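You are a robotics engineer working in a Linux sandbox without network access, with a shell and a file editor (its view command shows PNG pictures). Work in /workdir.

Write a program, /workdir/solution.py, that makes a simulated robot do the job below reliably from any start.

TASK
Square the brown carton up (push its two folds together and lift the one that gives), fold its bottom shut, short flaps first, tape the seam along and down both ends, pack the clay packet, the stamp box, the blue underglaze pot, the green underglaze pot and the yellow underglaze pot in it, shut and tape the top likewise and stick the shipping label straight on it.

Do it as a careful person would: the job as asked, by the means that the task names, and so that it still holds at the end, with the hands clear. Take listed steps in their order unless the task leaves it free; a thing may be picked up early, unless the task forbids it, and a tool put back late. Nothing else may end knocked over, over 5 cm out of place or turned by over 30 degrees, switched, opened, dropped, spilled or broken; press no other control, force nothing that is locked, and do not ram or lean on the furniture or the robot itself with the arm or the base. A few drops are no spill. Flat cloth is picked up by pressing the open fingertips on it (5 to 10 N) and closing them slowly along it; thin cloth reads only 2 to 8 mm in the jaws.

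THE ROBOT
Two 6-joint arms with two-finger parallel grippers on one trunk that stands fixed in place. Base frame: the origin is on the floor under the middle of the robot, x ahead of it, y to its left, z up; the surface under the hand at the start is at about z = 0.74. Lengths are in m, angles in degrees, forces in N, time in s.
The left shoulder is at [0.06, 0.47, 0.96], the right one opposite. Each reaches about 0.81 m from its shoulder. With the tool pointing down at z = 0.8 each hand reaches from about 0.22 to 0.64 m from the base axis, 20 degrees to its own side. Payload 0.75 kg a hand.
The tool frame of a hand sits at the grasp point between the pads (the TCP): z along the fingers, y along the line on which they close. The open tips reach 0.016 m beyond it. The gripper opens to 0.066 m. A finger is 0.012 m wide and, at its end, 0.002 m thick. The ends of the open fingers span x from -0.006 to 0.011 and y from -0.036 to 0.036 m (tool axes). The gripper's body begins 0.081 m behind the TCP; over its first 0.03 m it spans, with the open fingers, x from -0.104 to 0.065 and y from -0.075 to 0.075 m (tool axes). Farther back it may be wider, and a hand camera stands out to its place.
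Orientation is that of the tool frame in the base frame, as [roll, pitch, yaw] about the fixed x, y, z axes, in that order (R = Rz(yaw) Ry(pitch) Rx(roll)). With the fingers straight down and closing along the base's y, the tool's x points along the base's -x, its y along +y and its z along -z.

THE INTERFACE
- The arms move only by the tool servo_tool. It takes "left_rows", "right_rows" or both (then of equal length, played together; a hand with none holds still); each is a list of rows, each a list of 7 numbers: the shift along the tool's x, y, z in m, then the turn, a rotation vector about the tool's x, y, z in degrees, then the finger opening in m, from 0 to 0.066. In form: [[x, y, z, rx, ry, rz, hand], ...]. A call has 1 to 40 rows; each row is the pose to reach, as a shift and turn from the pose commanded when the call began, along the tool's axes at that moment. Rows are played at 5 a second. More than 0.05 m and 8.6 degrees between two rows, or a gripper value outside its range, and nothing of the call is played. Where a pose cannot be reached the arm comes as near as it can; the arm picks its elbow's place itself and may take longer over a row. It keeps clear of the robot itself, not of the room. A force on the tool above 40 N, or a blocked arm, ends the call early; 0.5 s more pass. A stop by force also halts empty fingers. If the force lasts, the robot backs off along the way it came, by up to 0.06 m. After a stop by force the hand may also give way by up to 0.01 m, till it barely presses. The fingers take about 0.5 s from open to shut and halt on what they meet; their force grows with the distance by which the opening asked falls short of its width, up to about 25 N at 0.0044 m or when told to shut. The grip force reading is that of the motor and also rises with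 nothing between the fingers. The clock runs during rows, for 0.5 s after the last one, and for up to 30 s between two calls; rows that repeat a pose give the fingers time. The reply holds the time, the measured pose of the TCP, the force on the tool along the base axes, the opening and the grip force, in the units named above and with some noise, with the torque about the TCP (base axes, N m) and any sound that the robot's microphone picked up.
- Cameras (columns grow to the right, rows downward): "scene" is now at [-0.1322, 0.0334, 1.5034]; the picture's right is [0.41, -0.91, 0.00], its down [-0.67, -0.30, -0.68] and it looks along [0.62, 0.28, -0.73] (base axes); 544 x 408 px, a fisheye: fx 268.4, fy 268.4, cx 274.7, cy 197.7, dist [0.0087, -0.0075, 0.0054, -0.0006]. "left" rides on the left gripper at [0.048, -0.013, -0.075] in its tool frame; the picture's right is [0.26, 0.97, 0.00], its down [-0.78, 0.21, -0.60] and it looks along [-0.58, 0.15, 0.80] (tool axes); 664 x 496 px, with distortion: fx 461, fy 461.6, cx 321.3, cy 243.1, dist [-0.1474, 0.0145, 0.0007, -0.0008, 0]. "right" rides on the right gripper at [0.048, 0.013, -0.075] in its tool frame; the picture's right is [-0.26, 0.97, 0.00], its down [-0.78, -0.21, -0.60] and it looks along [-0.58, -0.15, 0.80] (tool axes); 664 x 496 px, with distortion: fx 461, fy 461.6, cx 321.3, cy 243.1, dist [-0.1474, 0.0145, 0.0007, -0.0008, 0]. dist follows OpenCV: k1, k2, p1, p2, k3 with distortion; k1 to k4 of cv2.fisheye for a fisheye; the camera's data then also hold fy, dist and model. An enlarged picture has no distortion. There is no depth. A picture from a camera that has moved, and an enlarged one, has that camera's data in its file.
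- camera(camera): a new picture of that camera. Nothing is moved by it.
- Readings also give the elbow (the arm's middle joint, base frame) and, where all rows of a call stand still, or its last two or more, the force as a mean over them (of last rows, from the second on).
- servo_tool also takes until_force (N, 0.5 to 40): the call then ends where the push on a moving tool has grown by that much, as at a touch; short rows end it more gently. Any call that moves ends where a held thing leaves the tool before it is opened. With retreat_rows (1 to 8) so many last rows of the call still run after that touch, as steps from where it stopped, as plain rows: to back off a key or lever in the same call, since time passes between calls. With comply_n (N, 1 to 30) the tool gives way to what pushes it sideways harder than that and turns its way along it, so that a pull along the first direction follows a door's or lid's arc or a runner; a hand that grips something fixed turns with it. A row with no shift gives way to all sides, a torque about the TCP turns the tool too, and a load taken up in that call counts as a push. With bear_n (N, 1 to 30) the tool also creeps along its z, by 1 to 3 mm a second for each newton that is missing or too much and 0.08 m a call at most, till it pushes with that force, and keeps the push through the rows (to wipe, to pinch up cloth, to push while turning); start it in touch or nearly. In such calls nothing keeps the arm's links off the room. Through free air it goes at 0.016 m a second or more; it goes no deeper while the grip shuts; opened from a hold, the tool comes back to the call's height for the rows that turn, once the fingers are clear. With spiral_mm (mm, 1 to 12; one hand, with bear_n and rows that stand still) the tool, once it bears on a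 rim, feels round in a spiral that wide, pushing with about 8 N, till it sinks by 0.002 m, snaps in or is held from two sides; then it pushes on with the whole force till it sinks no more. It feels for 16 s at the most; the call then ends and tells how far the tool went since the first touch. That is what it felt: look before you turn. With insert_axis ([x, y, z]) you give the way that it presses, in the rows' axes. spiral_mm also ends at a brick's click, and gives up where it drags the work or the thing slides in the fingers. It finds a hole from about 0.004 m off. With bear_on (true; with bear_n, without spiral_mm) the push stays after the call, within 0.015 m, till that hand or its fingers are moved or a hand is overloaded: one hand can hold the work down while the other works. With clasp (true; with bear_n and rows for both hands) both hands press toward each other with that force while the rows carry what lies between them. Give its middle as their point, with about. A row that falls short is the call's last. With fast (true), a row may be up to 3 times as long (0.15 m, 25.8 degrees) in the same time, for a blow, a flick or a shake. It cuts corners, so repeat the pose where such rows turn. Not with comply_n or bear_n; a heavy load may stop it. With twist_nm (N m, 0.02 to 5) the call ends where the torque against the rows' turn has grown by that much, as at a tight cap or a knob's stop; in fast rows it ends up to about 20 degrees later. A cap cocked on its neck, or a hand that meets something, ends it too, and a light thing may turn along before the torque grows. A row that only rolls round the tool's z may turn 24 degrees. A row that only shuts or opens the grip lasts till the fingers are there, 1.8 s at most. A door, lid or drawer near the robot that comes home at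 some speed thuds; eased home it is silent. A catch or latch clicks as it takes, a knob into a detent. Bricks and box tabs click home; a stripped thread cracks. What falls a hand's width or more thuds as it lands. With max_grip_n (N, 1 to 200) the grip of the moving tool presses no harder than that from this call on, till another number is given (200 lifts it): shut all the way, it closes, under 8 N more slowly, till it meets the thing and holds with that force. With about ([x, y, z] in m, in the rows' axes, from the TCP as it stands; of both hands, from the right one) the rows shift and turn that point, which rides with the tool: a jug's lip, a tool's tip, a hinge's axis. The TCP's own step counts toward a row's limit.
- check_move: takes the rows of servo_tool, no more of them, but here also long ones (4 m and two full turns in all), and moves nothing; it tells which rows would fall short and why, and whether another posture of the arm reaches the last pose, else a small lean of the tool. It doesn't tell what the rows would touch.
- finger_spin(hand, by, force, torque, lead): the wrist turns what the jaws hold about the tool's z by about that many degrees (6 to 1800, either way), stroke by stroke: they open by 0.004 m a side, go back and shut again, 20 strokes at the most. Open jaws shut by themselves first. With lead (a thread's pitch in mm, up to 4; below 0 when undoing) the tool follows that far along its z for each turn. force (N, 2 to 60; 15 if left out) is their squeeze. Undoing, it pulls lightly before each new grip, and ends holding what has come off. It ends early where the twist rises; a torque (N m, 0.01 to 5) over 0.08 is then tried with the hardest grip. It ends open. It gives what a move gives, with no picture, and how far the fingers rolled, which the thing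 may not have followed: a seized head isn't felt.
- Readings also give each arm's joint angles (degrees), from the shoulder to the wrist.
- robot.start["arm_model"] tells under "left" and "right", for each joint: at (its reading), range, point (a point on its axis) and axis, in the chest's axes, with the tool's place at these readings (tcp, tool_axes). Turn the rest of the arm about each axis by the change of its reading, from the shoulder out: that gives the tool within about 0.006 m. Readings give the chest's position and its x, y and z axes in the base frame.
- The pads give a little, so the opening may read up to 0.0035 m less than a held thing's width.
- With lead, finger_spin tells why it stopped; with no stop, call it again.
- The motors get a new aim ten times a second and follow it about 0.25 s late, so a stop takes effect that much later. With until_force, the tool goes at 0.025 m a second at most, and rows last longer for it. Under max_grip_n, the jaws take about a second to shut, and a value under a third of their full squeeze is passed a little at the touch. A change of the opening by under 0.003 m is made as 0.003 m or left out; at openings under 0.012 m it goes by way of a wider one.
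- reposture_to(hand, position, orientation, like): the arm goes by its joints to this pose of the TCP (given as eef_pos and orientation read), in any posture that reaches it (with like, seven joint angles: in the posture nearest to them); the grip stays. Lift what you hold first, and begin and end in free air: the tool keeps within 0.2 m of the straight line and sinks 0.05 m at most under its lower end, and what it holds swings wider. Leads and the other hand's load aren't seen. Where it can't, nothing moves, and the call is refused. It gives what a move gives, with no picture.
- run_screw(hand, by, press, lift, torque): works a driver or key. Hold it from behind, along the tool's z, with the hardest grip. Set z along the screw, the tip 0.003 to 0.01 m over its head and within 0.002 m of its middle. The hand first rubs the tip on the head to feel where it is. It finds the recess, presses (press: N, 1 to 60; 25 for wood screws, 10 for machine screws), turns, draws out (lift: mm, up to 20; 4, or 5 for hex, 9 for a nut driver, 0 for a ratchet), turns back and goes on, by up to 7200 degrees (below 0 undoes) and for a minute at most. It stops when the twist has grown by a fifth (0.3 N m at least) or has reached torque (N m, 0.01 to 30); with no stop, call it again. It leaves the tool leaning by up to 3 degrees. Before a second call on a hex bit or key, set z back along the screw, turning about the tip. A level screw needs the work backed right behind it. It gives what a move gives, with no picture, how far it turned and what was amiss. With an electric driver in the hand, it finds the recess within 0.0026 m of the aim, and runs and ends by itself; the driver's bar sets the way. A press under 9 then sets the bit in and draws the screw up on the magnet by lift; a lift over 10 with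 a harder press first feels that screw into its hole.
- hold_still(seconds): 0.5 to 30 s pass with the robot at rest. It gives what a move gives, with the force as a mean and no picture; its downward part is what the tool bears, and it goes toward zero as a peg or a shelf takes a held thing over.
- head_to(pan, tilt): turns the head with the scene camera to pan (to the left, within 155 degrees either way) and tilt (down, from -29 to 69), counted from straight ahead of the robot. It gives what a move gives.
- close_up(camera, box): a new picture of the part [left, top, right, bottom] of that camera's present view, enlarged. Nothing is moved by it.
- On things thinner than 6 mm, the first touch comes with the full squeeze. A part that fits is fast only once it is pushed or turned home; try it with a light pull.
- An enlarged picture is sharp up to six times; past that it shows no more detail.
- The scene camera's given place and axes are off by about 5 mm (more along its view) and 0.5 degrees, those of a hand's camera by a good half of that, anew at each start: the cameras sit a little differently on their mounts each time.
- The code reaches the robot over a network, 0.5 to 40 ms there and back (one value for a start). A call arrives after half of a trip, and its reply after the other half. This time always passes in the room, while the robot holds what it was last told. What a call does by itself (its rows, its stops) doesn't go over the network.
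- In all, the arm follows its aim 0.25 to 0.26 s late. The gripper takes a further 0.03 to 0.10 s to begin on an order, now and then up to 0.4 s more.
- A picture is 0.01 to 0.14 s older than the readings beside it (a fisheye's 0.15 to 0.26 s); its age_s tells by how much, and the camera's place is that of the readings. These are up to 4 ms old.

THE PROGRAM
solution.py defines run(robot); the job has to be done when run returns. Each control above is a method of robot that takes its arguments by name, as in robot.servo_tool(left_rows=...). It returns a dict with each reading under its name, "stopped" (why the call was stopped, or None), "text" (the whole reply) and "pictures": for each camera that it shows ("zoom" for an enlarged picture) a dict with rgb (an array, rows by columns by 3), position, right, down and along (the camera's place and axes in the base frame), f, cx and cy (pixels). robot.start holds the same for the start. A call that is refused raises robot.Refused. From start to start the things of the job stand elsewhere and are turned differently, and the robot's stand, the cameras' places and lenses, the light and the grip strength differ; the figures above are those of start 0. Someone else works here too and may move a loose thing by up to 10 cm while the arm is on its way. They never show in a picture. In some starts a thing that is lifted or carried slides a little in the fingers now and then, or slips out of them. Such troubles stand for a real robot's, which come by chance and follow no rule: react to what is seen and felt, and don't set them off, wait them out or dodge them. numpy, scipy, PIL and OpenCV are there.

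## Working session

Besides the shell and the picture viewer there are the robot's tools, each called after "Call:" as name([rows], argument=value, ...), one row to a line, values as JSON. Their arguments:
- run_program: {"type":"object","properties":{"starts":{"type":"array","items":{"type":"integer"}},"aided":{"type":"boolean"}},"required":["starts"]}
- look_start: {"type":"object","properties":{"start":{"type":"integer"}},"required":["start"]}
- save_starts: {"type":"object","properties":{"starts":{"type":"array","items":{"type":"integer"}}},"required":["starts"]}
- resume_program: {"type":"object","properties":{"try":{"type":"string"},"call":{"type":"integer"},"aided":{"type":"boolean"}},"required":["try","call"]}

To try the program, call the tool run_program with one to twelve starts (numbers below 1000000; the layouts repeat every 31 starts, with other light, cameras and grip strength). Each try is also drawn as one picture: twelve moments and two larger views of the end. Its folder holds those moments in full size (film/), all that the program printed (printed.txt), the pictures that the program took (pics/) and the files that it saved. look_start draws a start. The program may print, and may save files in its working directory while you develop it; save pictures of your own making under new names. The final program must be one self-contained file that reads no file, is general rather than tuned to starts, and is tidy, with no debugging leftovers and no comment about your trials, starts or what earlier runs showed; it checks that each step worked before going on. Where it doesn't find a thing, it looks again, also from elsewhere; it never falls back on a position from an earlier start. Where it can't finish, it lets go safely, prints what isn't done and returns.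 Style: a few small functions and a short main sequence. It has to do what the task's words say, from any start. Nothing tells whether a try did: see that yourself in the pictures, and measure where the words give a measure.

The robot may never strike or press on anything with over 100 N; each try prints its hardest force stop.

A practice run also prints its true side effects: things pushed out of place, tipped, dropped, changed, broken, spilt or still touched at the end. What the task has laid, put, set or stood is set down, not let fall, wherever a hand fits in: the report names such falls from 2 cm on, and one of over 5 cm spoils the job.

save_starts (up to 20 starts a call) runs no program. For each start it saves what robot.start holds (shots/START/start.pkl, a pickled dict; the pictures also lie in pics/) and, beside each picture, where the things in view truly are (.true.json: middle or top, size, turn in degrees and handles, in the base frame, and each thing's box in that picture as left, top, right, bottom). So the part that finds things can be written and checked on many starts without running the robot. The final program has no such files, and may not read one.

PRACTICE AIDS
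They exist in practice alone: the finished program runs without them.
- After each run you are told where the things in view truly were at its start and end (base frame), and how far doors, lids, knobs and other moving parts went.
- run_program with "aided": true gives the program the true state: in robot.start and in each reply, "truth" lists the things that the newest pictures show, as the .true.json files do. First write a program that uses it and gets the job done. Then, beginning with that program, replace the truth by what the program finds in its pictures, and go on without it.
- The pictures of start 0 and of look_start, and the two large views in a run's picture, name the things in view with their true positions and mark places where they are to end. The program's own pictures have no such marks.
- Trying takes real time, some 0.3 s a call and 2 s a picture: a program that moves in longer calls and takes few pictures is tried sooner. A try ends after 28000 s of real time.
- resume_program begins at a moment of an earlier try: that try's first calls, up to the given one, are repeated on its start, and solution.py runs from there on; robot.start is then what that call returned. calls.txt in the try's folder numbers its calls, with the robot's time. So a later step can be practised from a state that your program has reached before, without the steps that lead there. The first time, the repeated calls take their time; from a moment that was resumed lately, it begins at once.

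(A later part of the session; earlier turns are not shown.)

```bash
cd /workdir && ls && ls dev && wc -l dev/p?_*.py && cat dev/p0_base.py
```

```text
__pycache__
dev
pics
runs
shots
solution.py
start0
tmp
all.py
b.sh
dbg.py
e1.py
e10.py
e11.py
e12.py
e13.py
e14.py
e15.py
e16.py
e17.py
e18.py
e19.py
e2.py
e20.py
e21.py
e22.py
e23.py
e24.py
e25.py
e26.py
e27.py
e28.py
e3.py
e4.py
e5.py
e6.py
e7.py
e8.py
e9.py
f.sh
fm.py
full.py
gunlib.py
k.sh
l.sh
lib.py
m.py
mock.py
mockx.py
old
p0_base.py
p1_sight.py
p2_flat.py
p2_moves.py
p3_flaps.py
p4_tape.py
p5_items.py
p6_label.py
p7_main.py
s.py
t.sh
x10.py
x10_ok.py
  376 dev/p0_base.py
  554 dev/p1_sight.py
  177 dev/p2_flat.py
  118 dev/p2_moves.py
  198 dev/p3_flaps.py
  270 dev/p4_tape.py
  216 dev/p5_items.py
   92 dev/p6_label.py
   41 dev/p7_main.py
 2042 total
from collections import namedtuple
from contextlib import suppress
from functools import partial
from itertools import chain, product

import cv2
import numpy as np
from scipy.optimize import least_squares
from scipy.spatial.transform import Rotation

TABLE = 0.74
X, Y, Z = np.eye(3)
ZERO = np.zeros(3)


class Failure(Exception):
    """A step did not work."""


class Blocked(Failure):
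    """An arm has met something."""


class Astray(Failure):
    """The tape gun has left its way."""


class Dropped(Failure):
    """What a hand carried has slipped out of it."""


# ---------------------------------------------------------------- geometry

def vec(*values):
    return np.array(values, float)


def norm(v):
    return float(np.linalg.norm(v))


def unit(v):
    return np.asarray(v, float) / norm(v)


def cos(degrees):
    return np.cos(np.radians(degrees))


def sin(degrees):
    return np.sin(np.radians(degrees))


def wrap(degrees, period=360):
    return (degrees + period / 2) % period - period / 2


def heading(degrees):
    return X * cos(degrees) + Y * sin(degrees)


def azimuth(v):
    return float(np.degrees(np.arctan2(v[1], v[0])))


def level(p, z=0.0):
    return vec(p[0], p[1], z)


def turned(rotvec):
    return Rotation.from_rotvec(rotvec, degrees=True).as_matrix()


def rot(axis, degrees):
    return turned(unit(axis) * degrees)


def rotvec(R):
    return Rotation.from_matrix(R).as_rotvec(degrees=True)


def frame(z, y=None, x=None):
    """Tool axes with the fingers along z, and y or x as near as can be to the one given."""
    z = unit(z)
    y = unit(np.cross(z, x) if y is None else y - np.dot(y, z) * z)
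    return np.column_stack([np.cross(y, z), y, z])


def sloped(direction, degrees):
    """A level direction, tipped down."""
    return direction * cos(degrees) - Z * sin(degrees)


DOWN = frame(-Z, Y)


# ---------------------------------------------------------------- arms

UPPER_ARM, FOREARM, HAND, BEND = 0.3058, 0.3, 0.1997, 11.27
TIP, OPEN, REACH = 0.016, 0.066, 0.58
JOINT_RANGE = np.array([[-172, 172], [-100, 68], [5, 175], [-172, 172], [-102, 124], [-172, 172]])
STIFFNESS = vec(75, 230, 160, 100, 170, 12)
FRICTION = vec(0.25, 0.5, 0.38, 0.14, 0.12, 0.38)
SAG = vec(0, 0.4, 0.1, 0, 0, 0)

# A waypoint: place, axes, opening, and the force that the hand is to exert. None keeps what was.
Way = namedtuple('Way', 'p R grip push', defaults=(None,) * 4)


class Arm:
    """The readings, the aim and the kinematics of one arm."""

    def __init__(self, side, reply):
        self.side, self.sign = side, 1 if side == 'left' else -1
        self.shoulder = vec(0.06, 0.47 * self.sign, 0.96)
        self.hold(0, ZERO, ZERO)
        self.read(reply)
        self.aim_here(min(self.width, OPEN))

    def read(self, reply):
        key = self.side + '_'
        if key + 'eef_pos' in reply:
            self.p = np.array(reply[key + 'eef_pos'])
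            self.R = Rotation.from_euler('xyz', reply[key + 'orientation'], degrees=True).as_matrix()
            self.force = np.array(reply[key + 'contact_force'])
            self.width = reply[key + 'width']
            self.q = np.array(reply[key + 'joint angles'])[[0, 1, 3, 4, 5, 6]]

    def hold(self, weight, middle, lever):
        """The weight in the hand, its middle and the point that pushes (tool axes)."""
        self.weight, self.middle, self.lever = weight, middle, lever

    def aim_here(self, grip):
        self.goal = Way(self.p, self.R, grip, ZERO)
        self.command = (self.p, self.R)
        self.goal_q, self.slack = self.q, np.zeros(6)

    def chain(self, q):
        """The tool's place and axes, the joints' axes and a point on each."""
        base = rot(Z, -self.sign * q[0])
        elbow = self.shoulder + base @ rot(Y, q[1] + BEND) @ Z * UPPER_ARM
        fore = base @ rot(Y, q[1] + q[2])
        wrist = elbow + fore @ Z * FOREARM
        roll = fore @ rot(Z, -self.sign * q[3])
        R = roll @ rot(Y, q[4]) @ rot(Z, -self.sign * q[5])
        axes = [-self.sign * Z, base @ Y, base @ Y, -self.sign * fore @ Z, roll @ Y, -self.sign * R @ Z]
        return wrist + R @ Z * HAND, R, np.array(axes), np.array([self.shoulder] * 2 + [elbow] + [wrist] * 3)

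    def solve(self, p, R, near=None):
        """Joint angles for a pose (those nearest to near, else with the wrist bent down), or None."""
        w = p - R @ Z * HAND - self.shoulder
        d = norm(w)
        if not 0.1 < d < UPPER_ARM + FOREARM - 0.003:
            return None
        lean = np.degrees(np.arctan2(norm(w[:2]), w[2]))
        upper = lean - np.degrees(np.arccos((UPPER_ARM ** 2 + d * d - FOREARM ** 2) / (2 * UPPER_ARM * d))) - BEND
        fore = lean + np.degrees(np.arccos((FOREARM ** 2 + d * d - UPPER_ARM ** 2) / (2 * FOREARM * d)))
        M = (rot(Z, azimuth(w)) @ rot(Y, fore)).T @ R
        found = []
        for s in (1, -1):
            q = vec(-self.sign * azimuth(w), upper, fore - upper, -self.sign * azimuth(s * M[:, 2]),
                    s * np.degrees(np.arccos(np.clip(M[2, 2], -1, 1))), -self.sign * azimuth(s * M[2] * (-1, 1, 1)))
            if np.all((q > JOINT_RANGE[:, 0]) & (q < JOINT_RANGE[:, 1])):
                found.append(q)
        return min(found, key=lambda q: q[4] < 0 if near is None else norm(q - near), default=None)

    def compensate(self, way):
        """The pose to command so that the soft joints come to rest at way and exert its push."""
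        q = self.solve(way.p, way.R, self.goal_q)
        if q is None:
            return way.p, way.R
        self.slack = np.clip(self.slack + (q - self.goal_q) * 4, -FRICTION, FRICTION)
        self.goal_q = q
        _, _, axes, points = self.chain(q)
        torque = sum(np.sum(axes * np.cross(way.p + way.R @ at - points, force), axis=1)
                     for at, force in ((self.lever, way.push), (self.middle, Z * self.weight)))
        return self.chain(q + self.slack - SAG + np.degrees(torque / STIFFNESS))[:2]

    def trim(self, gain=0.8):
        """Take what the free arm misses its goal by as an offset of the command."""
        p, R = self.command
        self.command = (p + gain * (self.p - self.goal.p), turned(gain * rotvec(self.R @ self.goal.R.T)) @ R)

    def tip(self):
        return self.p + self.R @ Z * TIP

    def reaches(self, way):
        """Whether the arm gets there at ease, with its wrist bent down."""
        if not 0.2 < norm(way.p - way.R @ Z * HAND - self.shoulder) < 0.594:
            return False
        q = self.solve(way.p, way.R)
        return q is not None and q[1] < 66.5 and 15 < q[4] < 118 and abs(q[5]) < 150

    def touch(self, point, R, grip=None, push=None):
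        """The waypoint with the fingertips at point; the hand leans from R as far as its reach needs."""
        axis = np.cross(R @ Z, point - self.shoulder)
        for lean in range(45):
            leant = rot(axis, lean) @ R
            wrist = point - leant @ Z * (HAND + TIP) - self.shoulder
            if norm(wrist) < REACH + min(0, 0.15 * (wrist[2] + 0.03)):
                break
        return Way(point - leant @ Z * TIP, leant, grip, push)


def between(a, b, t):
    return Way(a.p + (b.p - a.p) * t, turned(rotvec(b.R @ a.R.T) * t) @ a.R, b.grip, a.push + (b.push - a.push) * t)


def at_tip(point, R, grip=None, push=None, across=0.0):
    """The waypoint that puts the fingertips (or the point across from their middle) at point."""
    return Way(point - R @ vec(0, across, TIP), R, grip, push)


class Robot:
    """Both arms and the cameras."""

    def __init__(self, api):
        self.api = api
        self.left, self.right = Arm('left', api.start), Arm('right', api.start)
        self.arms = (self.left, self.right)
        self.scene, self.correction, self.heard = None, None, []

    def call(self, name, **arguments):
        reply = getattr(self.api, name)(**arguments)
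        for arm in self.arms:
            arm.read(reply)
        self.heard += [sound for line in reply['text'].splitlines() if line.startswith('heard:') for sound in line[6:].replace(',', ' ').split()]
        return reply

    def gets_through(self, paths, speed=0.08, turn=30, **options):
        """Play {arm: waypoints} together, waypoint by waypoint. False if the arms were stopped."""
        paths = {arm: [path] if isinstance(path, Way) else list(path) for arm, path in paths.items()}
        steps, last = [], {arm: arm.goal for arm in paths}
        for i in range(max(map(len, paths.values()))):
            ends = {arm: Way(*(old if new is None else new for new, old in zip(path[min(i, len(path) - 1)], last[arm])))
                    for arm, path in paths.items()}
            seconds = max(max(norm(ends[a].p - last[a].p) / speed, norm(rotvec(ends[a].R @ last[a].R.T)) / turn,
                              norm(ends[a].push - last[a].push) / 15) for a in paths)
            count = max(1, int(np.ceil(seconds * 5 - 1e-6)))
            steps += [{a: between(last[a], ends[a], (k + 1) / count) for a in paths} for k in range(count)]
            last = ends
        while steps:
            part, steps = steps[:32], steps[32:]
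            stopped = self.play(part, options)
            if stopped and 'held thing' not in stopped:
                return False
            if stopped and any(arm.weight and arm.side in stopped for arm in paths):
                raise Dropped('a thing slipped out of the hand')
            if stopped:
                misses = [sum(norm(step[arm].p - arm.p) + norm(step[arm].R - arm.R) / 10 for arm in paths) for step in part]
                steps = part[np.argmin(misses) + 1:] + steps
        return True

    def play(self, steps, options):
        tracks = {arm: [(*arm.compensate(step[arm]), step[arm].grip) for step in steps] for arm in steps[0]}
        gap = max(max(norm(t[0][0] - a.command[0]) / 0.045, norm(rotvec(t[0][1] @ a.command[1].T)) / 8)
                  for a, t in tracks.items())
        rows = {}
        for arm, track in tracks.items():
            p0, R0 = arm.command
            first = [(*between(Way(p0, R0, 0, ZERO), Way(*track[0][:2], 0, ZERO), k / np.ceil(gap))[:2], track[0][2])
                     for k in range(1, int(np.ceil(gap)))]
            rows[arm.side + '_rows'] = [[*map(float, R0.T @ (p - p0)), *map(float, rotvec(R0.T @ R)), float(grip)]
                                        for p, R, grip in first + track]
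        reply = self.call('servo_tool', **rows, **options)
        for arm, track in tracks.items():
            arm.goal, arm.command = steps[-1][arm], track[-1][:2]
            if reply['stopped']:
                arm.aim_here(arm.goal.grip)
            elif abs(arm.q[3] - arm.goal_q[3]) > 120:
                arm.goal_q = arm.q
        return reply['stopped']

    def move(self, paths, speed=0.08, turn=30, **options):
        if not self.gets_through(paths, speed, turn, **options):
            raise Blocked('an arm met something on its way')

    def fly(self, paths, speed=0.17, turn=36):
        """A move through free air."""
        self.move(paths, speed, turn)
        for arm in paths:
            arm.trim()

    def swing(self, goals, speed=0.17, near=None):
        """Go to {arm: waypoint} by the joints."""
        goals = {arm: arm.touch(way.p + way.R @ Z * TIP, *way[1:]) if arm.solve(way.p, way.R) is None else way for arm, way in goals.items()}
        ends = {arm: arm.solve(way.p, way.R, near) for arm, way in goals.items()}
        if any(q is None for q in ends.values()):
            raise Failure('a pose is out of reach')
        poses = {arm: [arm.chain(arm.goal_q + (q - arm.goal_q) * t)[:2] for t in np.linspace(0, 1, 201)]
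                 for arm, q in ends.items()}
        pace = np.max([[max(norm(b[0] - a[0]) / speed, norm(rotvec(b[1] @ a[1].T)) / 36) for a, b in zip(ps, ps[1:])]
                       for ps in poses.values()], axis=0).cumsum()
        marks = np.searchsorted(pace, np.linspace(0, pace[-1], int(pace[-1] * 5.5) + 2)[1:] - 1e-9) + 1
        self.fly({arm: [Way(*ps[k], goals[arm].grip, goals[arm].push) for k in marks] for arm, ps in poses.items()},
                 speed * 1.1, 39)

    def look(self, pan=-8, tilt=52):
        """Turn the head, and check its camera on the base plate."""
        self.call('head_to', pan=pan, tilt=tilt)
        picture = self.call('camera', camera='scene')['pictures']['scene']
        self.correction = calibration(picture)
        self.scene = corrected(picture, *self.correction)

    def picture(self, arm):
        return corrected(self.call('camera', camera=arm.side)['pictures'][arm.side], gains=self.correction[2])

    def zoom(self, point, radius):
        """An enlarged picture from the head's camera of what lies within radius of point."""
        u, v = project(self.scene, point)[0]
        half = radius / norm(point - self.scene['position']) * self.scene['f']
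        height, width = self.scene['rgb'].shape[:2]
        box = [max(0, u - half), max(0, v - half), min(width - 1, u + half), min(height - 1, v + half)]
        return corrected(self.call('close_up', camera='scene', box=[int(b) for b in box])['pictures']['zoom'], *self.correction)

    def rest(self, *arms):
        """Take these arms up and out of the way."""
        goals = {arm: Way(vec(0.3, 0.47 * arm.sign, 1.08), DOWN, OPEN, ZERO) for arm in arms}
        if all(norm(arm.goal.p - way.p) < 0.001 for arm, way in goals.items()):
            return
        low = [arm for arm in arms if arm.goal.p[2] < 1.0]
        if low:
            self.fly({arm: arm.touch(level(arm.tip(), min(1.02, arm.p[2] + 0.12)), arm.goal.R, None, ZERO) for arm in low})
        self.swing(goals)

    def back_off(self, *arms):
        """Set down what these hands hold, open them, draw them back the way they point and take them away."""
        for arm in arms:
            if arm.weight:
                arm.hold(0, ZERO, ZERO)
                self.gets_through({arm: Way(level(arm.p, TABLE + 0.03), arm.R, None, ZERO)}, 0.04, until_force=14)
        self.gets_through({arm: [Way(arm.p, arm.R, min(OPEN, arm.width + 0.025), ZERO)] * 4 + [arm.touch(arm.tip() - arm.R @ Z * 0.06 + Z * 0.02, arm.R)]
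                           for arm in arms}, 0.06, max_grip_n=200)
        self.rest(*arms)

    def find(self, name, finder, point, radius, free=()):
        """What finder makes of a picture round point; failing that, with the free arms away and the head turned."""
        for attempt in range(3):
            if attempt:
                if free:
                    self.rest(*free)
                self.look(-8 + 12 * (-1) ** attempt, 52 + 2 * attempt)
            found = finder(self.zoom(point, radius + 0.05 * attempt))
            if found:
                return found
        raise Failure(f'the {name} is not to be seen')


# ---------------------------------------------------------------- cameras

def lens(picture):
    matrix = np.array([[picture['f'], 0, picture['cx']], [0, picture.get('fy', picture['f']), picture['cy']], [0, 0, 1]])
    axes = np.array([picture['right'], picture['down'], picture['along']], float)
    return matrix, np.array(picture.get('dist', np.zeros(5)), float), axes


def project(picture, points):
    matrix, dist, axes = lens(picture)
    q = (np.reshape(points, (-1, 3)) - picture['position']) @ axes.T
    flat = q[:, :2] / np.maximum(q[:, 2:], 1e-3)
    if picture.get('model') == 'fisheye':
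        return cv2.fisheye.distortPoints(flat[:, None], matrix, dist)[:, 0]
    r2 = np.minimum(np.sum(flat ** 2, axis=1, keepdims=True), 2)
    return flat * (1 + dist[0] * r2 + dist[1] * r2 ** 2) * matrix.diagonal()[:2] + matrix[:2, 2]


def rays(picture, pixels):
    matrix, dist, axes = lens(picture)
    undistort = cv2.fisheye.undistortPoints if picture.get('model') == 'fisheye' else cv2.undistortPoints
    flat = undistort(np.array(pixels, float).reshape(-1, 1, 2), matrix, dist)[:, 0]
    return flat @ axes[:2] + axes[2]


def on_level(picture, pixels, z):
    d = rays(picture, pixels)
    return picture['position'] + d * ((z - picture['position'][2]) / d[:, 2:])
```

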